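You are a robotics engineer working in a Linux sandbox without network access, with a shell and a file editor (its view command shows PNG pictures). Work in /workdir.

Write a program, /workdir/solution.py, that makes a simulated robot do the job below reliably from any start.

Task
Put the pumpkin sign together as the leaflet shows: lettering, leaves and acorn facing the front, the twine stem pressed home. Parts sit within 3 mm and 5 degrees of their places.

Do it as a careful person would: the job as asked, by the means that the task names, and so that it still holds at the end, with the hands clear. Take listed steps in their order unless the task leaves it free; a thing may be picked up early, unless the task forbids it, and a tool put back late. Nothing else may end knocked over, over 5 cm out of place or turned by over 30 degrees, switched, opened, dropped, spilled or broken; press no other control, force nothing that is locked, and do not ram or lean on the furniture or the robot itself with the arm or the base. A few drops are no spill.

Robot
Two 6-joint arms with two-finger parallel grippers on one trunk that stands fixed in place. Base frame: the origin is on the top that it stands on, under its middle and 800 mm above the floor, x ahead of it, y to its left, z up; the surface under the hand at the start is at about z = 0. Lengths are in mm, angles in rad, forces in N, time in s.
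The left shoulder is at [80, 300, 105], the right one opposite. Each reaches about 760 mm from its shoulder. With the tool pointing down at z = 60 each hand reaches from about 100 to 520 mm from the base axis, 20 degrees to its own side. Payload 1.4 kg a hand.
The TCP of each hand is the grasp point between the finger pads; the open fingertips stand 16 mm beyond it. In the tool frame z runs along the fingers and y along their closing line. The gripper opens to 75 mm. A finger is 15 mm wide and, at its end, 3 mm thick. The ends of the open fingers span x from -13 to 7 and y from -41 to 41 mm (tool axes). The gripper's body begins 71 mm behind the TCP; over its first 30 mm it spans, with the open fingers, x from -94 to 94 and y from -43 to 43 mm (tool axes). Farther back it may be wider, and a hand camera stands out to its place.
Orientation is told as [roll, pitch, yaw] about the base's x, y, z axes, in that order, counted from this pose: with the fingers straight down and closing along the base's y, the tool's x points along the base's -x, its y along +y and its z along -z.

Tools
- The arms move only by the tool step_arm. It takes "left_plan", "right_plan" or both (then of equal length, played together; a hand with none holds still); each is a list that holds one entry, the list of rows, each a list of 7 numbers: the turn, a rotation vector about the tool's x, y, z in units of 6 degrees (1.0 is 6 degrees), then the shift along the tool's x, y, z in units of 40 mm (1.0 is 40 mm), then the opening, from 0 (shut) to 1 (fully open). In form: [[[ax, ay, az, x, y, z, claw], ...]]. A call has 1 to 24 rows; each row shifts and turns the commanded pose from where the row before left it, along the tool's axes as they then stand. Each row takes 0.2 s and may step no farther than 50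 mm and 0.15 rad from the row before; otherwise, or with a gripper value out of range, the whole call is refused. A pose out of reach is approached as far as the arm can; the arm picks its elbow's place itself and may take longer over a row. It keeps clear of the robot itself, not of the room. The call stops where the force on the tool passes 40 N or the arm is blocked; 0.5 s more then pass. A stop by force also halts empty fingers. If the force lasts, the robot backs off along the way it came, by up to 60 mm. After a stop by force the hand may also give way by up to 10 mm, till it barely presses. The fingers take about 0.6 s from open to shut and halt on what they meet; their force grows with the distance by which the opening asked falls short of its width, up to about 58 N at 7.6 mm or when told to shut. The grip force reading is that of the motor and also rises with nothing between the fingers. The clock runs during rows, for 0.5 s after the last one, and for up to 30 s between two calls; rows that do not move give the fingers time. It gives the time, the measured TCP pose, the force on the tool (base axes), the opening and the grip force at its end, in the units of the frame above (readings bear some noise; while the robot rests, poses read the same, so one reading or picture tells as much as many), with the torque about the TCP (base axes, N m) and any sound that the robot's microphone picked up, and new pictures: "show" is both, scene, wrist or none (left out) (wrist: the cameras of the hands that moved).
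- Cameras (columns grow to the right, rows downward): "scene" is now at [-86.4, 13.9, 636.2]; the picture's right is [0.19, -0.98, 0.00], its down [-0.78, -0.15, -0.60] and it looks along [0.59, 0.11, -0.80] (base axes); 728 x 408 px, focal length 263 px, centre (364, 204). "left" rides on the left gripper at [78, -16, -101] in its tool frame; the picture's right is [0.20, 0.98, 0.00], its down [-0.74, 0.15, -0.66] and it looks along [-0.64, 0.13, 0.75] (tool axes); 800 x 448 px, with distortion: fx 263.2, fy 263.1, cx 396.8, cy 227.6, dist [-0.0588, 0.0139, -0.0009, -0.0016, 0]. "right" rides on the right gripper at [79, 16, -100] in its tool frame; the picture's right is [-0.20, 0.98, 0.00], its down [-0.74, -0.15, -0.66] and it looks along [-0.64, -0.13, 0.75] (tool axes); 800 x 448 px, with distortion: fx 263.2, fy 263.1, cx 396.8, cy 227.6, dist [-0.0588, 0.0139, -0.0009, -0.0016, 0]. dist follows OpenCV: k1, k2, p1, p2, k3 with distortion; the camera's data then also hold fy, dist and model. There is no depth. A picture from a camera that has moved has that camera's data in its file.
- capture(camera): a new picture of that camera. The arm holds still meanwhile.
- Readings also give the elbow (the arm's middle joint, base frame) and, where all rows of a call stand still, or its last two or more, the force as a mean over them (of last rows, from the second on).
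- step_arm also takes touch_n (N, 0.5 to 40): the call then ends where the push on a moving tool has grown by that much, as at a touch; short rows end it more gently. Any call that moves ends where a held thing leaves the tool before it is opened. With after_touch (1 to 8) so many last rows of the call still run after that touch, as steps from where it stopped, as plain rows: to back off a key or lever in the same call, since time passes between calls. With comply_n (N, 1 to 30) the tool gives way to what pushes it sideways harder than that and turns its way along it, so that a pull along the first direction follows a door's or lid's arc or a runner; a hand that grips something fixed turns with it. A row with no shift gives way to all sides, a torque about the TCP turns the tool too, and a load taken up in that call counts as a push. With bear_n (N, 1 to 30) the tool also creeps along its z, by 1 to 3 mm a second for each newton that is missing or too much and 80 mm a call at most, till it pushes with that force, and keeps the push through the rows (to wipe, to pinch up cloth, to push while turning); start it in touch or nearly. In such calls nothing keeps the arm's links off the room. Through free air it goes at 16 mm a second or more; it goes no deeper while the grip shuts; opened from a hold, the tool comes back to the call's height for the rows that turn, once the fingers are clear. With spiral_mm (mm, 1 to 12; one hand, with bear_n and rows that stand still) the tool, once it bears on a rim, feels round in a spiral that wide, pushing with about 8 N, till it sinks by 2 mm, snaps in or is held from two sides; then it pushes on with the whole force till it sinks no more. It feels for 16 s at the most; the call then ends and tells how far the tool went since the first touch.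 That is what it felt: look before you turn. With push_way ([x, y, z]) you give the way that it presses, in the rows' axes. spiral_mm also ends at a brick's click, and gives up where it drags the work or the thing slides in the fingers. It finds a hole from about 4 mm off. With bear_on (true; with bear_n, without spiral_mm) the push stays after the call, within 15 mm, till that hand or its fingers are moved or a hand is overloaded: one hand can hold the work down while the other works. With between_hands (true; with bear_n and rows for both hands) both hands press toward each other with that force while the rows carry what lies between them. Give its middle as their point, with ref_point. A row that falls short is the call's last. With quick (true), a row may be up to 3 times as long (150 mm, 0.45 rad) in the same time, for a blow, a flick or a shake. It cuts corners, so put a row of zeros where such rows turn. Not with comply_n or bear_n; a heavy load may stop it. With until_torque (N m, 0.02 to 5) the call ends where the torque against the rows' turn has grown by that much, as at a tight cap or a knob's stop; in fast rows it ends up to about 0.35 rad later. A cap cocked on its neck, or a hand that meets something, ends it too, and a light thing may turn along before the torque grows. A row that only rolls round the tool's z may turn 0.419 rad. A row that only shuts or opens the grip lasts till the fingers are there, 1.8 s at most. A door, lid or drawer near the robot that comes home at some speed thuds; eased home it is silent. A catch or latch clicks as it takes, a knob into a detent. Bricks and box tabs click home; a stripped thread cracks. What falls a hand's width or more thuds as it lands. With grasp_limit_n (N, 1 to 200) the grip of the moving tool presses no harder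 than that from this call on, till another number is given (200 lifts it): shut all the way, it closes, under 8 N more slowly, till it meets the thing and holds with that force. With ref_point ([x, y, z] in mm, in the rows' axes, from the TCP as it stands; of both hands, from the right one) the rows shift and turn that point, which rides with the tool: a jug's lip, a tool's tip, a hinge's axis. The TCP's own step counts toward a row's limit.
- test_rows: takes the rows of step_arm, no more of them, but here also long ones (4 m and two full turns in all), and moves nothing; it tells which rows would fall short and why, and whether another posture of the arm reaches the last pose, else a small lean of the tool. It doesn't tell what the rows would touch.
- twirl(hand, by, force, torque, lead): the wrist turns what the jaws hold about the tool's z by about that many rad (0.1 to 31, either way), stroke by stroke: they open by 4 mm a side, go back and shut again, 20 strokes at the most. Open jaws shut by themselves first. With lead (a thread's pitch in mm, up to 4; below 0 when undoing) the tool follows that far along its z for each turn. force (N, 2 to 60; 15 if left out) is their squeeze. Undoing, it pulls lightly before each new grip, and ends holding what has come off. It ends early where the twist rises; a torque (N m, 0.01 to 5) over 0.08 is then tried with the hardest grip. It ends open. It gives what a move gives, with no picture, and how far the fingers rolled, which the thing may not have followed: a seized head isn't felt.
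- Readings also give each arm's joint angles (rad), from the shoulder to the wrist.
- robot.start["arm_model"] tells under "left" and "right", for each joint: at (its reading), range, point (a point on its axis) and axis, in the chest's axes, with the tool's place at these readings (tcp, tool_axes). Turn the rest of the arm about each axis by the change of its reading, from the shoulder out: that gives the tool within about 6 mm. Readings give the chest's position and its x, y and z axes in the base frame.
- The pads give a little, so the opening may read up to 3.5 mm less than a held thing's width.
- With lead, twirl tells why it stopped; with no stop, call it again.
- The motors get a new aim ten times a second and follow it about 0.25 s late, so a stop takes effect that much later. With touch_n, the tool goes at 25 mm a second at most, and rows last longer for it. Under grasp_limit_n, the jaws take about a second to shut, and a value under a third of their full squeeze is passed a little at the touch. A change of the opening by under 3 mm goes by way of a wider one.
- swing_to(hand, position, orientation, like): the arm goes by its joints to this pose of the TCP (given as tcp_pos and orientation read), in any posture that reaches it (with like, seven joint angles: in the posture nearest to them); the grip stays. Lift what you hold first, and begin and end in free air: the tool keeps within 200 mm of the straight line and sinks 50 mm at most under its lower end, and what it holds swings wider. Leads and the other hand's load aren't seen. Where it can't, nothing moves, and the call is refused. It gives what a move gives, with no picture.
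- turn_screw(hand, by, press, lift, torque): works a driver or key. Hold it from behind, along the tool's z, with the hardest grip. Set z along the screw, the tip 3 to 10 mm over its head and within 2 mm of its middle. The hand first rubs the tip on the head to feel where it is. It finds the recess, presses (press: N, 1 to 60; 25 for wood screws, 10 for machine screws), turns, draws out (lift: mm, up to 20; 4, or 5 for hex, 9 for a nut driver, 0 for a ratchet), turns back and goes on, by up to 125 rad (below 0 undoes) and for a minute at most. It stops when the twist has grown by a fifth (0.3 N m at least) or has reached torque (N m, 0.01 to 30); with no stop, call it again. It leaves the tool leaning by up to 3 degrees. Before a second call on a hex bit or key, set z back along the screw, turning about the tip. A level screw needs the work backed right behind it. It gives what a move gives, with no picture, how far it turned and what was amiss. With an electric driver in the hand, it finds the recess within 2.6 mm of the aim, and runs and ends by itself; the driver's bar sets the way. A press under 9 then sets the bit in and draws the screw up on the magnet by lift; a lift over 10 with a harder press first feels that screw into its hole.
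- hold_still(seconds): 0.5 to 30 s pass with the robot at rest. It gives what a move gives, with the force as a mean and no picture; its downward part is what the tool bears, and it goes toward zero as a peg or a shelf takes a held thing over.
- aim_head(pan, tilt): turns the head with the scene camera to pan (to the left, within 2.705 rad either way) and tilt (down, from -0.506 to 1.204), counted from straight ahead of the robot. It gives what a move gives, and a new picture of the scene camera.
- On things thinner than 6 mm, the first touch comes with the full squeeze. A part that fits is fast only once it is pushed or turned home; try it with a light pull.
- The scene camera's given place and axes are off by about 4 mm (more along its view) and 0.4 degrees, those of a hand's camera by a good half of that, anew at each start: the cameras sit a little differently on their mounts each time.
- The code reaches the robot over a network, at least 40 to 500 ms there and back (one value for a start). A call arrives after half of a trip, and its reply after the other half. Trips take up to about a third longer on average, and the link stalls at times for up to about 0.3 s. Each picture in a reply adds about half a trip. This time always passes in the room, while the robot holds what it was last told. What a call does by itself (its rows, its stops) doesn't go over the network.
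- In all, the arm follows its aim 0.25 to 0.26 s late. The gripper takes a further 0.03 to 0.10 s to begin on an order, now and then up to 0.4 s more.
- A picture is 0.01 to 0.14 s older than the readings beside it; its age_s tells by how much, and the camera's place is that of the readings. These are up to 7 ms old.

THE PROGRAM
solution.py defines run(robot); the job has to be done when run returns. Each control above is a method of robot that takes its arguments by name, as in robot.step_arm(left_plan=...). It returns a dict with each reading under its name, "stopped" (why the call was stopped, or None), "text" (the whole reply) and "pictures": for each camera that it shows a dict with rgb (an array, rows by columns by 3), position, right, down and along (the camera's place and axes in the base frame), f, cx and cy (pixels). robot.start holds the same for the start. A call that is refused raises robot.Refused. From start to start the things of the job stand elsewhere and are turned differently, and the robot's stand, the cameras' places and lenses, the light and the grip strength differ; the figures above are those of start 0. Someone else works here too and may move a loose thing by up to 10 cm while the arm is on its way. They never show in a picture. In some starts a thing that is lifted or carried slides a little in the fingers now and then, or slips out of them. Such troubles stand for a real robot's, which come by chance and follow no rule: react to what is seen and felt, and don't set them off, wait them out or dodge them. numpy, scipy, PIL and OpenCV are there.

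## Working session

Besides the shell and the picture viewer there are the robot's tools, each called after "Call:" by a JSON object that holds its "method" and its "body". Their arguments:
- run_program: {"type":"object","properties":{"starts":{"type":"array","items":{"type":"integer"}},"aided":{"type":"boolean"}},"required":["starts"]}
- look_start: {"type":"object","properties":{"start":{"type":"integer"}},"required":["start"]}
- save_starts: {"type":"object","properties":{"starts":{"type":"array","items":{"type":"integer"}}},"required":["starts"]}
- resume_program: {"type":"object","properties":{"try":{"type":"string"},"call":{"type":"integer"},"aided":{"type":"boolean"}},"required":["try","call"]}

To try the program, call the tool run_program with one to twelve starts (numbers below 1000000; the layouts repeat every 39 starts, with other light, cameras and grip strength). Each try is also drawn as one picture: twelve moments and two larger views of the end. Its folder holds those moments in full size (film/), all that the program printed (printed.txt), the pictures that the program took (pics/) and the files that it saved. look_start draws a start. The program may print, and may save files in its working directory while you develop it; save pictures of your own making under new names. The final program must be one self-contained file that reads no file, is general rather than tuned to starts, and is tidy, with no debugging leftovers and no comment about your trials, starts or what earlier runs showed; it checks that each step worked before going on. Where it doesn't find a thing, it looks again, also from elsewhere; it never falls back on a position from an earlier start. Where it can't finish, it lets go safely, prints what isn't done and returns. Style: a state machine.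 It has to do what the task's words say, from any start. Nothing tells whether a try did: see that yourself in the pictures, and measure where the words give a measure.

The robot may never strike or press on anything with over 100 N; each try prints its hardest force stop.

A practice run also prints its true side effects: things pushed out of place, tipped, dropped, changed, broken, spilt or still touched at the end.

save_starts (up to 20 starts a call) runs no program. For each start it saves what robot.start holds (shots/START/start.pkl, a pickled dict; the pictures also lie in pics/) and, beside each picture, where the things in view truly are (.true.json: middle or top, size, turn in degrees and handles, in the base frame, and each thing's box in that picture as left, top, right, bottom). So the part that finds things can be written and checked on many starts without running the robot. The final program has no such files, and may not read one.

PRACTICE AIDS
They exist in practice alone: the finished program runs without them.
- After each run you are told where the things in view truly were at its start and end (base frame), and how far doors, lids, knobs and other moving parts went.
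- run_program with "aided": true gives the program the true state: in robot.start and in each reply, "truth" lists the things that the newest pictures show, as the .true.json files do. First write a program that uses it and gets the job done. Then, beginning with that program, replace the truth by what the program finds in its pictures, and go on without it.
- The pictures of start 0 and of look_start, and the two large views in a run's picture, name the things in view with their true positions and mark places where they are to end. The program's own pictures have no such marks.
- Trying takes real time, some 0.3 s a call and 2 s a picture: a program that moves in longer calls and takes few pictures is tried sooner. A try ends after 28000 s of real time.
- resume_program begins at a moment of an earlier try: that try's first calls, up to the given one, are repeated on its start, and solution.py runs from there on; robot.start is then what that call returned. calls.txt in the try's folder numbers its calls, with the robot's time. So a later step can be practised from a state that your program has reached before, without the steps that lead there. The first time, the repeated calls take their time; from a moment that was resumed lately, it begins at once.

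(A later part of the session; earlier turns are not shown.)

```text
truly, at the start (base frame, mm): slotted sign foot middle [295.0, 223.0, 16.0], turned 159.0 degrees; pumpkin-shaped sign board middle [302.0, 438.0, 87.0], turned -78.0 degrees; acorn spray middle [211.0, 6.0, 16.0], turned -18.0 degrees; leaf spray middle [279.0, -12.0, 51.0], turned -88.0 degrees; twine stem middle [430.0, 79.0, 39.0], turned 74.0 degrees; fabric maple leaf middle [447.0, -337.0, 0.0], its own corners [[452.0, -381.0, 0.0], [479.0, -307.0, 0.0], [438.0, -288.0, 0.0], [408.0, -368.0, 0.0]], 100% lying open; fabric maple leaf middle [332.0, -301.0, 0.0], its own corners [[334.0, -345.0, 0.0], [366.0, -272.0, 0.0], [326.0, -251.0, 0.0], [292.0, -330.0, 0.0]], 100% lying open; fabric maple leaf middle [402.0, -202.0, 0.0], its own corners [[419.0, -242.0, 0.0], [423.0, -164.0, 0.0], [379.0, -158.0, 0.0], [374.0, -243.0, 0.0]], 100% lying open; sign leaflet middle [562.0, 254.0, 133.0], turned -90.0 degrees; fabric maple leaf middle [517.0, -235.0, 0.0], its own corners [[538.0, -274.0, 0.0], [535.0, -195.0, 0.0], [490.0, -194.0, 0.0], [493.0, -279.0, 0.0]], 100% lying open; fabric maple leaf middle [265.0, -213.0, 0.0], its own corners [[306.0, -199.0, 0.0], [228.0, -189.0, 0.0], [219.0, -233.0, 0.0], [304.0, -244.0, 0.0]], 100% lying open; sign rest middle [302.0, 438.0, 14.0], turned -78.0 degrees; fabric maple leaf middle [259.0, -408.0, 0.0], its own corners [[302.0, -409.0, 0.0], [233.0, -372.0, 0.0], [209.0, -410.0, 0.0], [285.0, -450.0, 0.0]], 100% lying open; fabric maple leaf middle [565.0, -369.0, 0.0], its own corners [[532.0, -340.0, 0.0], [562.0, -413.0, 0.0], [605.0, -398.0, 0.0], [572.0, -319.0, 0.0]], 100% lying open; large pine cone middle [625.0, -184.0, 31.0], turned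 0.0 degrees; large pine cone middle [655.0, -350.0, 35.0], turned 140.0 degrees
truly, at the end (base frame, mm): slotted sign foot middle [169.0, -2.0, 16.0], turned 90.0 degrees; pumpkin-shaped sign board middle [169.0, -2.0, 92.0], turned -90.0 degrees; acorn spray middle [162.0, 54.0, 198.0], turned -90.0 degrees; leaf spray middle [169.0, -58.0, 198.0], turned -90.0 degrees; twine stem middle [169.0, -2.0, 178.0], turned 33.0 degrees; sign rest middle [301.0, 438.0, 14.0], turned -78.0 degrees; fabric maple leaf middle [259.0, -408.0, 0.0], its own corners [[302.0, -409.0, 0.0], [233.0, -372.0, 0.0], [209.0, -410.0, 0.0], [285.0, -450.0, 0.0]], 100% lying open; fabric maple leaf middle [332.0, -301.0, 0.0], its own corners [[334.0, -345.0, 0.0], [366.0, -272.0, 0.0], [326.0, -251.0, 0.0], [292.0, -330.0, 0.0]], 100% lying open; fabric maple leaf middle [265.0, -213.0, 0.0], its own corners [[306.0, -199.0, 0.0], [228.0, -189.0, 0.0], [219.0, -233.0, 0.0], [304.0, -244.0, 0.0]], 100% lying open; fabric maple leaf middle [447.0, -337.0, 0.0], its own corners [[452.0, -381.0, 0.0], [479.0, -307.0, 0.0], [438.0, -288.0, 0.0], [408.0, -368.0, 0.0]], 100% lying open
truly, parts that move: middle bench drawer slides from 0 (shut) to 360 (open) mm: 0 at the start, 0 to 0 on the way, 0 at the end; right bench drawer slides from 0 (shut) to 360 (open) mm: 0 at the start, 0 to 0 on the way, 0 at the end; lantern door turns from 0 (shut) to 120 (open) degrees: 0 at the start, 0 to 0 on the way, 0 at the end
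the acorn spray is not where it was
something is in the way of the left hand
The sign is put together.
real 1618 cpu 183 {'aim_head': 4, 'step_arm': 756, 'hold_still': 141, 'capture': 321, 'swing_to': 8}

start 231: the program ran to its end; ended at 997 s after 541 calls; force stops 0; side effects: none; picture: runs/028_start231/film.png
truly, at the start (base frame, mm): slotted sign foot middle [338.0, 255.0, 16.0], turned -27.0 degrees; pumpkin-shaped sign board middle [308.0, 476.0, 87.0], turned -97.0 degrees; acorn spray middle [496.0, -96.0, 16.0], turned -20.0 degrees; leaf spray middle [248.0, 25.0, 51.0], turned -76.0 degrees; twine stem middle [341.0, 104.0, 39.0], turned 14.0 degrees; fabric maple leaf middle [447.0, -337.0, 0.0], its own corners [[452.0, -381.0, 0.0], [479.0, -307.0, 0.0], [438.0, -288.0, 0.0], [408.0, -368.0, 0.0]], 100% lying open; fabric maple leaf middle [332.0, -301.0, 0.0], its own corners [[334.0, -345.0, 0.0], [366.0, -272.0, 0.0], [326.0, -251.0, 0.0], [292.0, -330.0, 0.0]], 100% lying open; fabric maple leaf middle [402.0, -202.0, 0.0], its own corners [[419.0, -242.0, 0.0], [423.0, -164.0, 0.0], [379.0, -158.0, 0.0], [374.0, -243.0, 0.0]], 100% lying open; fabric maple leaf middle [517.0, -235.0, 0.0], its own corners [[538.0, -274.0, 0.0], [535.0, -195.0, 0.0], [490.0, -194.0, 0.0], [493.0, -279.0, 0.0]], 100% lying open; fabric maple leaf middle [265.0, -213.0, 0.0], its own corners [[306.0, -199.0, 0.0], [228.0, -189.0, 0.0], [219.0, -233.0, 0.0], [304.0, -244.0, 0.0]], 100% lying open; sign leaflet middle [579.0, 206.0, 133.0], turned -88.0 degrees; fabric maple leaf middle [259.0, -408.0, 0.0], its own corners [[302.0, -409.0, 0.0], [233.0, -372.0, 0.0], [209.0, -410.0, 0.0], [285.0, -450.0, 0.0]], 100% lying open;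 fabric maple leaf middle [565.0, -369.0, 0.0], its own corners [[532.0, -340.0, 0.0], [562.0, -413.0, 0.0], [605.0, -398.0, 0.0], [572.0, -319.0, 0.0]], 100% lying open; sign rest middle [308.0, 477.0, 14.0], turned -97.0 degrees; large pine cone middle [625.0, -184.0, 31.0], turned 0.0 degrees; large pine cone middle [655.0, -350.0, 35.0], turned 140.0 degrees
truly, at the end (base frame, mm): slotted sign foot middle [127.0, -1.0, 16.0], turned -90.0 degrees; pumpkin-shaped sign board middle [127.0, 0.0, 92.0], turned -90.0 degrees; acorn spray middle [120.0, 55.0, 198.0], turned -90.0 degrees; leaf spray middle [127.0, -56.0, 198.0], turned -90.0 degrees; twine stem middle [127.0, 0.0, 178.0], turned -28.0 degrees; fabric maple leaf middle [259.0, -408.0, 0.0], its own corners [[302.0, -409.0, 0.0], [233.0, -372.0, 0.0], [209.0, -410.0, 0.0], [285.0, -450.0, 0.0]], 100% lying open; sign rest middle [309.0, 476.0, 14.0], turned -97.0 degrees; fabric maple leaf middle [332.0, -301.0, 0.0], its own corners [[334.0, -345.0, 0.0], [366.0, -272.0, 0.0], [326.0, -251.0, 0.0], [292.0, -330.0, 0.0]], 100% lying open; fabric maple leaf middle [265.0, -213.0, 0.0], its own corners [[306.0, -199.0, 0.0], [228.0, -189.0, 0.0], [219.0, -233.0, 0.0], [304.0, -244.0, 0.0]], 100% lying open; fabric maple leaf middle [447.0, -337.0, 0.0], its own corners [[452.0, -381.0, 0.0], [479.0, -307.0, 0.0], [438.0, -288.0, 0.0], [408.0, -368.0, 0.0]], 100% lying open; fabric maple leaf middle [402.0, -202.0, 0.0], its own corners [[419.0, -242.0, 0.0], [423.0, -164.0, 0.0], [379.0, -158.0, 0.0], [374.0, -243.0, 0.0]], 100% lying open
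truly, parts that move: middle bench drawer slides from 0 (shut) to 360 (open) mm: 0 at the start, 0 to 0 on the way, 0 at the end; right bench drawer slides from 0 (shut) to 360 (open) mm: 0 at the start, 0 to 0 on the way, 0 at the end; lantern door turns from 0 (shut) to 120 (open) degrees: 0 at the start, 0 to 0 on the way, 0 at the end
The sign is put together.
real 2006 cpu 251 {'aim_head': 4, 'step_arm': 963, 'hold_still': 165, 'capture': 356}

start 232: the program ran to its end; ended at 945 s after 535 calls; force stops 0; side effects: none; picture: runs/028_start232/film.png
truly, at the start (base frame, mm): slotted sign foot middle [239.0, 218.0, 16.0], turned 22.0 degrees; pumpkin-shaped sign board middle [307.0, 446.0, 87.0], turned -101.0 degrees; acorn spray middle [157.0, -62.0, 16.0], turned -91.0 degrees; leaf spray middle [300.0, 3.0, 51.0], turned -87.0 degrees; twine stem middle [385.0, 138.0, 10.0], turned 178.0 degrees; fabric maple leaf middle [447.0, -337.0, 0.0], its own corners [[452.0, -381.0, 0.0], [479.0, -307.0, 0.0], [438.0, -288.0, 0.0], [408.0, -368.0, 0.0]], 100% lying open; fabric maple leaf middle [332.0, -301.0, 0.0], its own corners [[334.0, -345.0, 0.0], [366.0, -272.0, 0.0], [326.0, -251.0, 0.0], [292.0, -330.0, 0.0]], 100% lying open; fabric maple leaf middle [402.0, -202.0, 0.0], its own corners [[419.0, -242.0, 0.0], [423.0, -164.0, 0.0], [379.0, -158.0, 0.0], [374.0, -243.0, 0.0]], 100% lying open; fabric maple leaf middle [517.0, -235.0, 0.0], its own corners [[538.0, -274.0, 0.0], [535.0, -195.0, 0.0], [490.0, -194.0, 0.0], [493.0, -279.0, 0.0]], 100% lying open; fabric maple leaf middle [265.0, -213.0, 0.0], its own corners [[306.0, -199.0, 0.0], [228.0, -189.0, 0.0], [219.0, -233.0, 0.0], [304.0, -244.0, 0.0]], 100%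 lying open; sign leaflet middle [583.0, 219.0, 133.0], turned -90.0 degrees; sign rest middle [307.0, 446.0, 14.0], turned -101.0 degrees; fabric maple leaf middle [259.0, -408.0, 0.0], its own corners [[302.0, -409.0, 0.0], [233.0, -372.0, 0.0], [209.0, -410.0, 0.0], [285.0, -450.0, 0.0]], 100% lying open; fabric maple leaf middle [565.0, -369.0, 0.0], its own corners [[532.0, -340.0, 0.0], [562.0, -413.0, 0.0], [605.0, -398.0, 0.0], [572.0, -319.0, 0.0]], 100% lying open; large pine cone middle [625.0, -184.0, 31.0], turned 0.0 degrees; large pine cone middle [655.0, -350.0, 35.0], turned 140.0 degrees
truly, at the end (base frame, mm): slotted sign foot middle [211.0, -1.0, 16.0], turned -90.0 degrees; pumpkin-shaped sign board middle [211.0, -1.0, 92.0], turned -90.0 degrees; acorn spray middle [203.0, 54.0, 198.0], turned -90.0 degrees; leaf spray middle [211.0, -57.0, 198.0], turned -90.0 degrees; twine stem middle [211.0, -1.0, 178.0], turned 105.0 degrees; fabric maple leaf middle [259.0, -408.0, 0.0], its own corners [[302.0, -409.0, 0.0], [233.0, -372.0, 0.0], [209.0, -410.0, 0.0], [285.0, -450.0, 0.0]], 100% lying open; sign rest middle [306.0, 441.0, 14.0], turned -101.0 degrees; fabric maple leaf middle [332.0, -301.0, 0.0], its own corners [[334.0, -345.0, 0.0], [366.0, -272.0, 0.0], [326.0, -251.0, 0.0], [292.0, -330.0, 0.0]], 100% lying open; fabric maple leaf middle [265.0, -213.0, 0.0], its own corners [[306.0, -199.0, 0.0], [228.0, -189.0, 0.0], [219.0, -233.0, 0.0], [304.0, -244.0, 0.0]], 100% lying open; fabric maple leaf middle [447.0, -337.0, 0.0], its own corners [[452.0, -381.0, 0.0], [479.0, -307.0, 0.0], [438.0, -288.0, 0.0], [408.0, -368.0, 0.0]], 100% lying open; fabric maple leaf middle [402.0, -202.0, 0.0], its own corners [[419.0, -242.0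, 0.0], [423.0, -164.0, 0.0], [379.0, -158.0, 0.0], [374.0, -243.0, 0.0]], 100% lying open
truly, parts that move: middle bench drawer slides from 0 (shut) to 360 (open) mm: 0 at the start, 0 to 0 on the way, 0 at the end; right bench drawer slides from 0 (shut) to 360 (open) mm: 0 at the start, 0 to 0 on the way, 0 at the end; lantern door turns from 0 (shut) to 120 (open) degrees: 0 at the start, 0 to 0 on the way, 0 at the end
the foot has moved
the right arm was stopped: stopped in row 1 (right hand): the arm was blocked; the commanded pose is now the measured one
The sign is put together.
real 1825 cpu 167 {'aim_head': 4, 'step_arm': 921, 'hold_still': 173, 'capture': 368, 'swing_to': 10}

start 233: the program ran to its end; ended at 649 s after 432 calls; force stops 0; side effects: none; picture: runs/028_start233/film.png
truly, at the start (base frame, mm): slotted sign foot middle [242.0, 216.0, 16.0], turned 74.0 degrees; pumpkin-shaped sign board middle [308.0, 460.0, 87.0], turned -64.0 degrees; acorn spray middle [179.0, -112.0, 16.0], turned -113.0 degrees; leaf spray middle [280.0, -5.0, 51.0], turned -90.0 degrees; twine stem middle [390.0, 50.0, 39.0], turned 0.0 degrees; fabric maple leaf middle [447.0, -337.0, 0.0], its own corners [[452.0, -381.0, 0.0], [479.0, -307.0, 0.0], [438.0, -288.0, 0.0], [408.0, -368.0, 0.0]], 100% lying open; fabric maple leaf middle [332.0, -301.0, 0.0], its own corners [[334.0, -345.0, 0.0], [366.0, -272.0, 0.0], [326.0, -251.0, 0.0], [292.0, -330.0, 0.0]], 100% lying open; fabric maple leaf middle [402.0, -202.0, 0.0], its own corners [[419.0, -242.0, 0.0], [423.0, -164.0, 0.0], [379.0, -158.0, 0.0], [374.0, -243.0, 0.0]], 100% lying open; sign leaflet middle [555.0, 273.0, 133.0], turned -88.0 degrees; fabric maple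 leaf middle [517.0, -235.0, 0.0], its own corners [[538.0, -274.0, 0.0], [535.0, -195.0, 0.0], [490.0, -194.0, 0.0], [493.0, -279.0, 0.0]], 100% lying open; fabric maple leaf middle [265.0, -213.0, 0.0], its own corners [[306.0, -199.0, 0.0], [228.0, -189.0, 0.0], [219.0, -233.0, 0.0], [304.0, -244.0, 0.0]], 100% lying open; sign rest middle [308.0, 460.0, 14.0], turned -64.0 degrees; fabric maple leaf middle [259.0, -408.0, 0.0], its own corners [[302.0, -409.0, 0.0], [233.0, -372.0, 0.0], [209.0, -410.0, 0.0], [285.0, -450.0, 0.0]], 100% lying open; fabric maple leaf middle [565.0, -369.0, 0.0], its own corners [[532.0, -340.0, 0.0], [562.0, -413.0, 0.0], [605.0, -398.0, 0.0], [572.0, -319.0, 0.0]], 100% lying open; large pine cone middle [625.0, -184.0, 31.0], turned 0.0 degrees; large pine cone middle [655.0, -350.0, 35.0], turned 140.0 degrees
truly, at the end (base frame, mm): slotted sign foot middle [177.0, 15.0, 16.0], turned 90.0 degrees; pumpkin-shaped sign board middle [178.0, 15.0, 92.0], turned -90.0 degrees; acorn spray middle [170.0, 71.0, 198.0], turned -90.0 degrees; leaf spray middle [177.0, -41.0, 198.0], turned -90.0 degrees; twine stem middle [178.0, 15.0, 178.0], turned 0.0 degrees; sign rest middle [308.0, 460.0, 14.0], turned -64.0 degrees; fabric maple leaf middle [259.0, -408.0, 0.0], its own corners [[302.0, -409.0, 0.0], [233.0, -372.0, 0.0], [209.0, -410.0, 0.0], [285.0, -450.0, 0.0]], 100% lying open; fabric maple leaf middle [332.0, -301.0, 0.0], its own corners [[334.0, -345.0, 0.0], [366.0, -272.0, 0.0], [326.0, -251.0, 0.0], [292.0, -330.0, 0.0]], 100% lying open; fabric maple leaf middle [265.0, -213.0, 0.0], its own corners [[306.0, -199.0, 0.0], [228.0, -189.0, 0.0], [219.0, -233.0, 0.0], [304.0, -244.0, 0.0]], 100% lying open; fabric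 maple leaf middle [447.0, -337.0, 0.0], its own corners [[452.0, -381.0, 0.0], [479.0, -307.0, 0.0], [438.0, -288.0, 0.0], [408.0, -368.0, 0.0]], 100% lying open; mini pumpkin middle [330.0, 695.0, 36.0], turned -5.0 degrees; sign leaflet middle [555.0, 273.0, 133.0], turned -88.0 degrees
truly, parts that move: middle bench drawer slides from 0 (shut) to 360 (open) mm: 0 at the start, 0 to 0 on the way, 0 at the end; right bench drawer slides from 0 (shut) to 360 (open) mm: 0 at the start, 0 to 0 on the way, 0 at the end; lantern door turns from 0 (shut) to 120 (open) degrees: 0 at the start, 0 to 0 on the way, 0 at the end
The sign is put together.
real 1340 cpu 136 {'aim_head': 4, 'step_arm': 610, 'hold_still': 124, 'capture': 292}

start 205: the program ran to its end; ended at 733 s after 418 calls; force stops 0; side effects: none; picture: runs/028_start205/film.png
truly, at the start (base frame, mm): slotted sign foot middle [219.0, 136.0, 16.0], turned -67.0 degrees; pumpkin-shaped sign board middle [337.0, 365.0, 87.0], turned -84.0 degrees; acorn spray middle [355.0, 106.0, 16.0], turned -27.0 degrees; leaf spray middle [273.0, -96.0, 51.0], turned -76.0 degrees; twine stem middle [367.0, -17.0, 39.0], turned 14.0 degrees; fabric maple leaf middle [402.0, -302.0, 0.0], its own corners [[419.0, -342.0, 0.0], [423.0, -264.0, 0.0], [379.0, -258.0, 0.0], [374.0, -343.0, 0.0]], 100% lying open; sign rest middle [337.0, 366.0, 14.0], turned -84.0 degrees; fabric maple leaf middle [517.0, -335.0, 0.0], its own corners [[538.0, -374.0, 0.0], [535.0, -295.0, 0.0], [490.0, -294.0, 0.0], [493.0, -379.0, 0.0]], 100% lying open; fabric maple leaf middle [332.0, -401.0, 0.0], its own corners [[334.0, -445.0, 0.0], [366.0, -372.0, 0.0], [326.0, -351.0, 0.0], [292.0, -430.0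, 0.0]], 100% lying open; fabric maple leaf middle [265.0, -313.0, 0.0], its own corners [[306.0, -299.0, 0.0], [228.0, -289.0, 0.0], [219.0, -333.0, 0.0], [304.0, -344.0, 0.0]], 100% lying open; fabric maple leaf middle [447.0, -437.0, 0.0], its own corners [[452.0, -481.0, 0.0], [479.0, -407.0, 0.0], [438.0, -388.0, 0.0], [408.0, -468.0, 0.0]], 100% lying open; sign leaflet middle [591.0, 155.0, 133.0], turned -90.0 degrees; large pine cone middle [625.0, -284.0, 31.0], turned 0.0 degrees; sign trimmings board middle [332.0, -82.0, 13.0], turned -76.0 degrees; fabric maple leaf middle [565.0, -469.0, 0.0], its own corners [[532.0, -440.0, 0.0], [562.0, -513.0, 0.0], [605.0, -498.0, 0.0], [572.0, -419.0, 0.0]], 100% lying open; fabric maple leaf middle [259.0, -508.0, 0.0], its own corners [[302.0, -509.0, 0.0], [233.0, -472.0, 0.0], [209.0, -510.0, 0.0], [285.0, -550.0, 0.0]], 100% lying open
truly, at the end (base frame, mm): slotted sign foot middle [150.0, 0.0, 16.0], turned -90.0 degrees; pumpkin-shaped sign board middle [150.0, -1.0, 92.0], turned -90.0 degrees; acorn spray middle [142.0, 56.0, 198.0], turned -90.0 degrees; leaf spray middle [150.0, -56.0, 198.0], turned -90.0 degrees; twine stem middle [150.0, 0.0, 178.0], turned 107.0 degrees; sign rest middle [337.0, 365.0, 14.0], turned -84.0 degrees; fabric maple leaf middle [332.0, -401.0, 0.0], its own corners [[334.0, -445.0, 0.0], [366.0, -372.0, 0.0], [326.0, -351.0, 0.0], [292.0, -430.0, 0.0]], 100% lying open; fabric maple leaf middle [259.0, -508.0, 0.0], its own corners [[302.0, -509.0, 0.0], [233.0, -472.0, 0.0], [209.0, -510.0, 0.0], [285.0, -550.0, 0.0]], 100% lying open; fabric maple leaf middle [265.0, -313.0, 0.0], its own corners [[306.0, -299.0, 0.0], [228.0, -289.0, 0.0], [219.0, -333.0, 0.0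], [304.0, -344.0, 0.0]], 100% lying open; mini pumpkin middle [330.0, 595.0, 36.0], turned -5.0 degrees; tall foam gourd middle [320.0, 667.0, 75.0], turned -76.0 degrees; wooden crate middle [300.0, 660.0, 55.0], turned 0.0 degrees; fabric maple leaf middle [402.0, -302.0, 0.0], its own corners [[419.0, -342.0, 0.0], [423.0, -264.0, 0.0], [379.0, -258.0, 0.0], [374.0, -343.0, 0.0]], 100% lying open; fabric maple leaf middle [447.0, -437.0, 0.0], its own corners [[452.0, -481.0, 0.0], [479.0, -407.0, 0.0], [438.0, -388.0, 0.0], [408.0, -468.0, 0.0]], 100% lying open
truly, parts that move: middle bench drawer slides from 0 (shut) to 360 (open) mm: 0 at the start, 0 to 0 on the way, 0 at the end; lantern door turns from 0 (shut) to 120 (open) degrees: 0 at the start, 0 to 0 on the way, 0 at the end
the acorn spray is not where it was
The sign is put together.
real 1472 cpu 165 {'aim_head': 5, 'step_arm': 657, 'hold_still': 123, 'capture': 301, 'swing_to': 3}

start 216: the program ran to its end; ended at 965 s after 545 calls; force stops 0; side effects: none; picture: runs/028_start216/film.png
truly, at the start (base frame, mm): slotted sign foot middle [267.0, 204.0, 16.0], turned -135.0 degrees; pumpkin-shaped sign board middle [307.0, 465.0, 87.0], turned -86.0 degrees; acorn spray middle [188.0, 19.0, 16.0], turned -115.0 degrees; leaf spray middle [293.0, 3.0, 51.0], turned -98.0 degrees; twine stem middle [421.0, 126.0, 11.0], turned -13.0 degrees; fabric maple leaf middle [447.0, -337.0, 0.0], its own corners [[452.0, -381.0, 0.0], [479.0, -307.0, 0.0], [438.0, -288.0, 0.0], [408.0, -368.0, 0.0]], 100% lying open; fabric maple leaf middle [332.0, -301.0, 0.0], its own corners [[334.0, -345.0, 0.0], [366.0, -272.0, 0.0], [326.0, -251.0, 0.0], [292.0, -330.0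, 0.0]], 100% lying open; fabric maple leaf middle [402.0, -202.0, 0.0], its own corners [[419.0, -242.0, 0.0], [423.0, -164.0, 0.0], [379.0, -158.0, 0.0], [374.0, -243.0, 0.0]], 100% lying open; fabric maple leaf middle [517.0, -235.0, 0.0], its own corners [[538.0, -274.0, 0.0], [535.0, -195.0, 0.0], [490.0, -194.0, 0.0], [493.0, -279.0, 0.0]], 100% lying open; fabric maple leaf middle [265.0, -213.0, 0.0], its own corners [[306.0, -199.0, 0.0], [228.0, -189.0, 0.0], [219.0, -233.0, 0.0], [304.0, -244.0, 0.0]], 100% lying open; sign leaflet middle [578.0, 181.0, 133.0], turned -89.0 degrees; sign rest middle [307.0, 465.0, 14.0], turned -86.0 degrees; fabric maple leaf middle [259.0, -408.0, 0.0], its own corners [[302.0, -409.0, 0.0], [233.0, -372.0, 0.0], [209.0, -410.0, 0.0], [285.0, -450.0, 0.0]], 100% lying open; fabric maple leaf middle [565.0, -369.0, 0.0], its own corners [[532.0, -340.0, 0.0], [562.0, -413.0, 0.0], [605.0, -398.0, 0.0], [572.0, -319.0, 0.0]], 100% lying open; large pine cone middle [625.0, -184.0, 31.0], turned 0.0 degrees; large pine cone middle [655.0, -350.0, 35.0], turned 140.0 degrees
truly, at the end (base frame, mm): slotted sign foot middle [184.0, 60.0, 16.0], turned -90.0 degrees; pumpkin-shaped sign board middle [184.0, 60.0, 92.0], turned -90.0 degrees; acorn spray middle [177.0, 115.0, 198.0], turned -90.0 degrees; leaf spray middle [184.0, 4.0, 198.0], turned -90.0 degrees; twine stem middle [184.0, 60.0, 178.0], turned -107.0 degrees; sign rest middle [306.0, 465.0, 14.0], turned -86.0 degrees; fabric maple leaf middle [259.0, -408.0, 0.0], its own corners [[302.0, -409.0, 0.0], [233.0, -372.0, 0.0], [209.0, -410.0, 0.0], [285.0, -450.0, 0.0]], 100% lying open; fabric maple leaf middle [332.0, -301.0, 0.0], its own corners [[334.0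, -345.0, 0.0], [366.0, -272.0, 0.0], [326.0, -251.0, 0.0], [292.0, -330.0, 0.0]], 100% lying open; fabric maple leaf middle [265.0, -213.0, 0.0], its own corners [[306.0, -199.0, 0.0], [228.0, -189.0, 0.0], [219.0, -233.0, 0.0], [304.0, -244.0, 0.0]], 100% lying open; fabric maple leaf middle [447.0, -337.0, 0.0], its own corners [[452.0, -381.0, 0.0], [479.0, -307.0, 0.0], [438.0, -288.0, 0.0], [408.0, -368.0, 0.0]], 100% lying open; fabric maple leaf middle [402.0, -202.0, 0.0], its own corners [[419.0, -242.0, 0.0], [423.0, -164.0, 0.0], [379.0, -158.0, 0.0], [374.0, -243.0, 0.0]], 100% lying open
truly, parts that move: middle bench drawer slides from 0 (shut) to 360 (open) mm: 0 at the start, 0 to 0 on the way, 0 at the end; lantern door turns from 0 (shut) to 120 (open) degrees: 0 at the start, 0 to 0 on the way, 0 at the end
the acorn spray is not where it was
The sign is put together.
real 2066 cpu 288 {'aim_head': 3, 'step_arm': 980, 'hold_still': 167, 'capture': 339, 'swing_to': 4}

start 199: the program ran to its end; ended at 965 s after 522 calls; force stops 0; side effects: none; picture: runs/028_start199/film.png
truly, at the start (base frame, mm): slotted sign foot middle [378.0, 12.0, 16.0], turned 66.0 degrees; pumpkin-shaped sign board middle [374.0, 244.0, 87.0], turned -97.0 degrees; acorn spray middle [154.0, -121.0, 16.0], turned -72.0 degrees; leaf spray middle [295.0, -261.0, 51.0], turned -80.0 degrees; twine stem middle [394.0, -188.0, 39.0], turned 10.0 degrees; sign trimmings board middle [354.0, -251.0, 13.0], turned -80.0 degrees; mini pumpkin middle [267.0, 480.0, 36.0], turned 118.0 degrees; fabric maple leaf middle [402.0, -402.0, 0.0], its own corners [[419.0, -442.0, 0.0], [423.0, -364.0, 0.0], [379.0, -358.0, 0.0], [374.0, -443.0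, 0.0]], 100% lying open; mini pumpkin middle [330.0, 495.0, 36.0], turned -5.0 degrees; sign rest middle [374.0, 244.0, 14.0], turned -97.0 degrees; wooden crate middle [300.0, 560.0, 55.0], turned 0.0 degrees; tall foam gourd middle [320.0, 567.0, 75.0], turned -76.0 degrees; fabric maple leaf middle [265.0, -413.0, 0.0], its own corners [[306.0, -399.0, 0.0], [228.0, -389.0, 0.0], [219.0, -433.0, 0.0], [304.0, -444.0, 0.0]], 100% lying open; fabric maple leaf middle [517.0, -435.0, 0.0], its own corners [[538.0, -474.0, 0.0], [535.0, -395.0, 0.0], [490.0, -394.0, 0.0], [493.0, -479.0, 0.0]], 100% lying open; mini pumpkin middle [477.0, 480.0, 36.0], turned -47.0 degrees; fabric maple leaf middle [332.0, -501.0, 0.0], its own corners [[334.0, -545.0, 0.0], [366.0, -472.0, 0.0], [326.0, -451.0, 0.0], [292.0, -530.0, 0.0]], 100% lying open
truly, at the end (base frame, mm): slotted sign foot middle [251.0, -4.0, 16.0], turned -90.0 degrees; pumpkin-shaped sign board middle [251.0, -5.0, 92.0], turned -90.0 degrees; acorn spray middle [243.0, 51.0, 198.0], turned -90.0 degrees; leaf spray middle [252.0, -61.0, 198.0], turned -90.0 degrees; twine stem middle [251.0, -5.0, 178.0], turned 33.0 degrees; mini pumpkin middle [267.0, 480.0, 36.0], turned 118.0 degrees; tall foam gourd middle [320.0, 567.0, 75.0], turned -76.0 degrees; mini pumpkin middle [330.0, 495.0, 36.0], turned -5.0 degrees; wooden crate middle [300.0, 560.0, 55.0], turned 0.0 degrees; fabric maple leaf middle [265.0, -413.0, 0.0], its own corners [[306.0, -399.0, 0.0], [228.0, -389.0, 0.0], [219.0, -433.0, 0.0], [304.0, -444.0, 0.0]], 100% lying open; fabric maple leaf middle [332.0, -501.0, 0.0], its own corners [[334.0, -545.0, 0.0], [366.0, -472.0, 0.0], [326.0, -451.0, 0.0], [292.0, -530.0, 0.0]], 100%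 lying open; fabric maple leaf middle [402.0, -402.0, 0.0], its own corners [[419.0, -442.0, 0.0], [423.0, -364.0, 0.0], [379.0, -358.0, 0.0], [374.0, -443.0, 0.0]], 100% lying open; sign trimmings board middle [354.0, -251.0, 13.0], turned -80.0 degrees; sign rest middle [374.0, 244.0, 14.0], turned -97.0 degrees; fabric maple leaf middle [259.0, -608.0, 0.0], its own corners [[302.0, -609.0, 0.0], [233.0, -572.0, 0.0], [209.0, -610.0, 0.0], [285.0, -650.0, 0.0]], 100% lying open; mini pumpkin middle [477.0, 480.0, 36.0], turned -47.0 degrees
truly, parts that move: middle bench drawer slides from 0 (shut) to 360 (open) mm: 0 at the start, 0 to 0 on the way, 0 at the end; lantern door turns from 0 (shut) to 120 (open) degrees: 0 at the start, 0 to 0 on the way, 0 at the end
The sign is put together.
real 1743 cpu 165 {'aim_head': 5, 'step_arm': 881, 'hold_still': 163, 'capture': 343}

start 210: the program ran to its end; ended at 881 s after 500 calls; force stops 0; side effects: none; picture: runs/028_start210/film.png
truly, at the start (base frame, mm): slotted sign foot middle [235.0, 8.0, 16.0], turned 178.0 degrees; pumpkin-shaped sign board middle [317.0, 234.0, 87.0], turned -103.0 degrees; acorn spray middle [238.0, -121.0, 16.0], turned 34.0 degrees; leaf spray middle [274.0, -253.0, 51.0], turned -94.0 degrees; twine stem middle [497.0, -205.0, 10.0], turned -95.0 degrees; sign trimmings board middle [334.0, -258.0, 13.0], turned -94.0 degrees; sign rest middle [317.0, 234.0, 14.0], turned -103.0 degrees; mini pumpkin middle [330.0, 445.0, 36.0], turned -5.0 degrees; fabric maple leaf middle [402.0, -452.0, 0.0], its own corners [[419.0, -492.0, 0.0], [423.0, -414.0, 0.0], [379.0, -408.0, 0.0], [374.0, -493.0, 0.0]], 100% lying open; mini pumpkin middle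 [267.0, 430.0, 36.0], turned 118.0 degrees; mini pumpkin middle [540.0, 445.0, 36.0], turned 141.0 degrees; tall foam gourd middle [320.0, 517.0, 75.0], turned -76.0 degrees; fabric maple leaf middle [265.0, -463.0, 0.0], its own corners [[306.0, -449.0, 0.0], [228.0, -439.0, 0.0], [219.0, -483.0, 0.0], [304.0, -494.0, 0.0]], 100% lying open; wooden crate middle [300.0, 510.0, 55.0], turned 0.0 degrees; wooden crate middle [510.0, 510.0, 55.0], turned 0.0 degrees; fabric maple leaf middle [517.0, -485.0, 0.0], its own corners [[538.0, -524.0, 0.0], [535.0, -445.0, 0.0], [490.0, -444.0, 0.0], [493.0, -529.0, 0.0]], 100% lying open
truly, at the end (base frame, mm): slotted sign foot middle [223.0, 19.0, 16.0], turned 90.0 degrees; pumpkin-shaped sign board middle [224.0, 19.0, 92.0], turned -90.0 degrees; acorn spray middle [216.0, 75.0, 198.0], turned -90.0 degrees; leaf spray middle [223.0, -37.0, 198.0], turned -91.0 degrees; twine stem middle [224.0, 19.0, 178.0], turned -73.0 degrees; tall foam gourd middle [320.0, 517.0, 75.0], turned -76.0 degrees; mini pumpkin middle [267.0, 430.0, 36.0], turned 118.0 degrees; wooden crate middle [300.0, 510.0, 55.0], turned 0.0 degrees; mini pumpkin middle [330.0, 445.0, 36.0], turned -5.0 degrees; fabric maple leaf middle [265.0, -463.0, 0.0], its own corners [[306.0, -449.0, 0.0], [228.0, -439.0, 0.0], [219.0, -483.0, 0.0], [304.0, -494.0, 0.0]], 100% lying open; sign rest middle [317.0, 235.0, 14.0], turned -103.0 degrees; fabric maple leaf middle [332.0, -551.0, 0.0], its own corners [[334.0, -595.0, 0.0], [366.0, -522.0, 0.0], [326.0, -501.0, 0.0], [292.0, -580.0, 0.0]], 100% lying open; sign trimmings board middle [334.0, -258.0, 13.0], turned -94.0 degrees; fabric maple leaf middle [402.0, -452.0, 0.0], its own corners [[419.0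, -492.0, 0.0], [423.0, -414.0, 0.0], [379.0, -408.0, 0.0], [374.0, -493.0, 0.0]], 100% lying open; mini pumpkin middle [477.0, 430.0, 36.0], turned -47.0 degrees; tall foam gourd middle [490.0, 592.0, 76.0], turned 39.0 degrees
truly, parts that move: lantern door turns from 0 (shut) to 120 (open) degrees: 0 at the start, 0 to 0 on the way, 0 at the end
The sign is put together.
real 1655 cpu 178 {'aim_head': 4, 'step_arm': 780, 'hold_still': 143, 'capture': 327}

start 223: the program ran to its end; ended at 848 s after 504 calls; force stops 0; side effects: none; picture: runs/028_start223/film.png
truly, at the start (base frame, mm): slotted sign foot middle [288.0, -224.0, 16.0], turned 157.0 degrees; pumpkin-shaped sign board middle [258.0, 50.0, 87.0], turned -58.0 degrees; acorn spray middle [304.0, -542.0, 16.0], turned 7.0 degrees; leaf spray middle [238.0, -403.0, 51.0], turned -87.0 degrees; twine stem middle [346.0, -344.0, 39.0], turned 3.0 degrees; mini pumpkin middle [427.0, 280.0, 36.0], turned -47.0 degrees; wooden crate middle [460.0, 360.0, 55.0], turned 0.0 degrees; tall foam gourd middle [480.0, 367.0, 75.0], turned 134.0 degrees; mini pumpkin middle [490.0, 295.0, 36.0], turned 141.0 degrees; mini pumpkin middle [280.0, 295.0, 36.0], turned -5.0 degrees; fabric maple leaf middle [215.0, -613.0, 0.0], its own corners [[256.0, -599.0, 0.0], [178.0, -589.0, 0.0], [169.0, -633.0, 0.0], [254.0, -644.0, 0.0]], 100% lying open; tall foam gourd middle [270.0, 367.0, 75.0], turned -76.0 degrees; tall foam gourd middle [440.0, 442.0, 76.0], turned 39.0 degrees; wooden crate middle [250.0, 360.0, 55.0], turned 0.0 degrees; mini pumpkin middle [217.0, 280.0, 36.0], turned 118.0 degrees; sign trimmings board middle [298.0, -401.0, 13.0], turned -87.0 degrees
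truly, at the end (base frame, mm): slotted sign foot middle [133.0, -48.0, 16.0], turned -90.0 degrees; pumpkin-shaped sign board middle [133.0, -48.0, 92.0], turned -90.0 degrees; acorn spray middle [125.0, 8.0, 198.0], turned -89.0 degrees; leaf spray middle [133.0, -103.0, 198.0], turned -90.0 degrees; twine stem middle [133.0, -48.0, 178.0], turned 139.0 degrees; tall foam gourd middle [270.0, 367.0, 75.0], turned -76.0 degrees; wooden crate middle [250.0, 360.0, 55.0], turned 0.0 degrees; mini pumpkin middle [280.0, 295.0, 36.0], turned -5.0 degrees; mini pumpkin middle [217.0, 280.0, 36.0], turned 118.0 degrees; sign trimmings board middle [299.0, -402.0, 13.0], turned -88.0 degrees; tall foam gourd middle [440.0, 442.0, 76.0], turned 39.0 degrees; tall foam gourd middle [480.0, 367.0, 75.0], turned 134.0 degrees; wooden crate middle [460.0, 360.0, 55.0], turned 0.0 degrees; fabric maple leaf middle [215.0, -613.0, 0.0], its own corners [[256.0, -599.0, 0.0], [178.0, -589.0, 0.0], [169.0, -633.0, 0.0], [254.0, -644.0, 0.0]], 100% lying open; fabric maple leaf middle [352.0, -602.0, 0.0], its own corners [[369.0, -642.0, 0.0], [373.0, -564.0, 0.0], [329.0, -558.0, 0.0], [324.0, -643.0, 0.0]], 100% lying open; mini pumpkin middle [490.0, 295.0, 36.0], turned 141.0 degrees
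truly, parts that move: lantern door turns from 0 (shut) to 120 (open) degrees: 0 at the start, 0 to 0 on the way, 0 at the end
The sign is put together.
real 1645 cpu 174 {'aim_head': 4, 'step_arm': 748, 'hold_still': 145, 'capture': 342}
```

```bash
cd /workdir && grep -n -B8 TROUBLE runs/028_start214/log.txt | cut -c1-220 | head -80; echo ------; grep -n -B8 TROUBLE runs/028_start232/log.txt | cut -c1-220 | head -80
```

```text
147- 235 375    look 56 left foot:0.79/0.01/0.2 board:0.85/0.26/1.4 acorn:0.67/0.17/0.2 
148- 236 375    look 57 right board:0.86/0.19/0.4 leafl:0.99/0.65/1.3 rest:0.96/0.13/1.5 
149- 236 375    at [0.33 1.11 2.02] [ 0.18 -0.26  0.04] [ 0.6 -1.   7.8]
150- 237 378   push 6 [0.77 2.48 0.67] [-0.9 -0.8 11. ]
151- 239 379    look 58 left board:0.84/0.25/1.2 foot:0.63/-0.11/0.0 acorn:0.64/0.15/0.1 
152- 240 379    look 59 right board:0.87/0.19/0.7 leafl:0.98/0.65/2.1 rest:0.95/0.12/2.8 
153- 240 379    at [0.44 1.57 1.86] [ 0.29 -0.38  0.12] [ 0.3 -0.6 10.7]
154- 241 382 !! stopped in row 3 (right hand): the arm was blocked; the commanded pose is now the measured one None False
155: 241 382 TROUBLE the right arm was stopped: stopped in row 3 (right hand): the arm was blocked; the commanded pose is now the measured one
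--
231- 344 524 STATE choose acorn spray
232- 344 524    misfit board [-0.34  0.79  1.21] 0.14
233- 344 524    misfit stem [-0.07  0.47  0.73] 0.31
234- 344 524 STATE fetch acorn spray
235- 347 537    look 88 left acorn:0.76/0.34/1.1 rest:0.90/0.21/1.0 
236- 347 537 pick (np.float64(1.3843481547037755), 'left', 5)
237- 351 544    look 89 left leafl:1.00/0.75/0.9 tray:1.00/0.19/1.0 rest:0.76/0.22/1.9 MISSED acorn spray
238- 352 544    look 90 left leafl:1.00/0.75/0.1 tray:1.00/0.17/0.0 rest:0.71/0.21/0.1 MISSED acorn spray
239: 352 544 TROUBLE the acorn spray is not where it was
------
55-  77 203 set down [-0.08 -0.57  0.17  0.01 -0.    0.  ] [ 1.9 -1.8  3.8]
56-  83 209    look 17 left acorn:0.67/0.14/2.7 leafl:1.00/0.68/0.9 tray:0.77/0.17/1.4 stem:0.76/-0.08/1.1 leaf:0.91/0.16/1.4 
57-  83 209 STATE choose acorn spray
58-  83 209 STATE fetch foot
59-  87 217    look 18 left foot:0.82/0.46/1.2 leafl:1.00/0.64/2.3 tray:0.92/0.19/1.9 
60-  87 217 pick (np.float64(3.0), 'left', 29.5)
61-  91 226    discover foot 0.78 0.57 0.69 [210.34 157.6   24.76] [-0. -0.  1.]
62-  91 226    look 19 left foot:0.77/0.58/65.5 tray:0.99/0.28/1.1 rest:0.95/0.39/1.6 stem:0.73/0.42/1.2 board:0.83/0.08/1.5 leaf:0.84/0.27/1.0 
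63:  91 226 TROUBLE the foot has moved
--
88- 136 314    look 27 right board:0.80/0.15/4.0 rest:0.92/0.47/4.1 
89- 140 323    look 28 right board:0.94/0.23/3.0 leafl:1.00/0.72/2.6 
90- 142 327       settle 2 1.5 [ 0.97 -0.32 -0.02]
91- 144 328    look 29 right board:0.91/0.24/1.7 leafl:1.00/0.74/1.6 
92- 145 330       settle 1 1.5 [-0.92 -0.66  0.13]
93- 149 334       settle 4 1.2 [-0.61  0.17  0.44]
94- 150 336 take right board width 17.8 18 miss [-0.44  0.63 -0.05  0.   -0.   -0.  ]
95- 152 340 !! stopped in row 1 (right hand): the arm was blocked; the commanded pose is now the measured one None False
96: 152 340 TROUBLE the right arm was stopped: stopped in row 1 (right hand): the arm was blocked; the commanded pose is now the measured one
```

```bash
cd /workdir && ls; ls runs | tail -15; wc -l src/*.py; ls runs/028_start214
```

```text
dev
mont.py
pics
runs
sheet.py
shots
solution.py
src
src_016
src_017
src_024
src_026
src_028
start0
tab.py
v
026_start189
026_start190
027_start175
028_start199
028_start205
028_start210
028_start214
028_start215
028_start216
028_start217
028_start222
028_start223
028_start231
028_start232
028_start233
    16 src/00_head.py
   186 src/10_geometry.py
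    82 src/20_mesh.py
   175 src/30_shapes.py
   123 src/40_belief.py
   380 src/50_vision.py
   208 src/60_arm.py
   214 src/70_room.py
   189 src/75_grasps.py
   153 src/80_eyes.py
   307 src/85_hands.py
   336 src/90_job.py
  2369 total
calls.txt
ck0_wake.bin
ck113_choose.bin
ck113_fetch.bin
ck139_deliver.bin
ck171_deliver.bin
ck171_insert.bin
ck228_press.bin
ck241_recover.bin
ck260_choose.bin
ck260_fetch.bin
ck288_deliver.bin
ck288_insert.bin
ck317_press.bin
ck329_release.bin
ck336_choose.bin
ck336_fetch.bin
ck341_move_aside.bin
ck344_choose.bin
ck344_fetch.bin
ck352_recover.bin
ck356_choose.bin
ck356_fetch.bin
ck35_choose.bin
ck35_lay_out.bin
ck35_move_aside.bin
ck360_move_aside.bin
ck386_deliver.bin
ck398_choose.bin
ck398_fetch.bin
ck419_deliver.bin
ck451_deliver.bin
ck451_insert.bin
ck492_press.bin
ck500_release.bin
ck507_choose.bin
ck507_fetch.bin
ck530_deliver.bin
ck530_insert.bin
ck561_press.bin
ck569_release.bin
ck576_choose.bin
ck576_review.bin
ck590_choose.bin
ck590_finish.bin
ck64_deliver.bin
ck77_choose.bin
ck77_fetch.bin
ck99_deliver.bin
ck9_survey.bin
film
film.png
log.txt
looks.pkl
pics
printed.txt
solution.py
```

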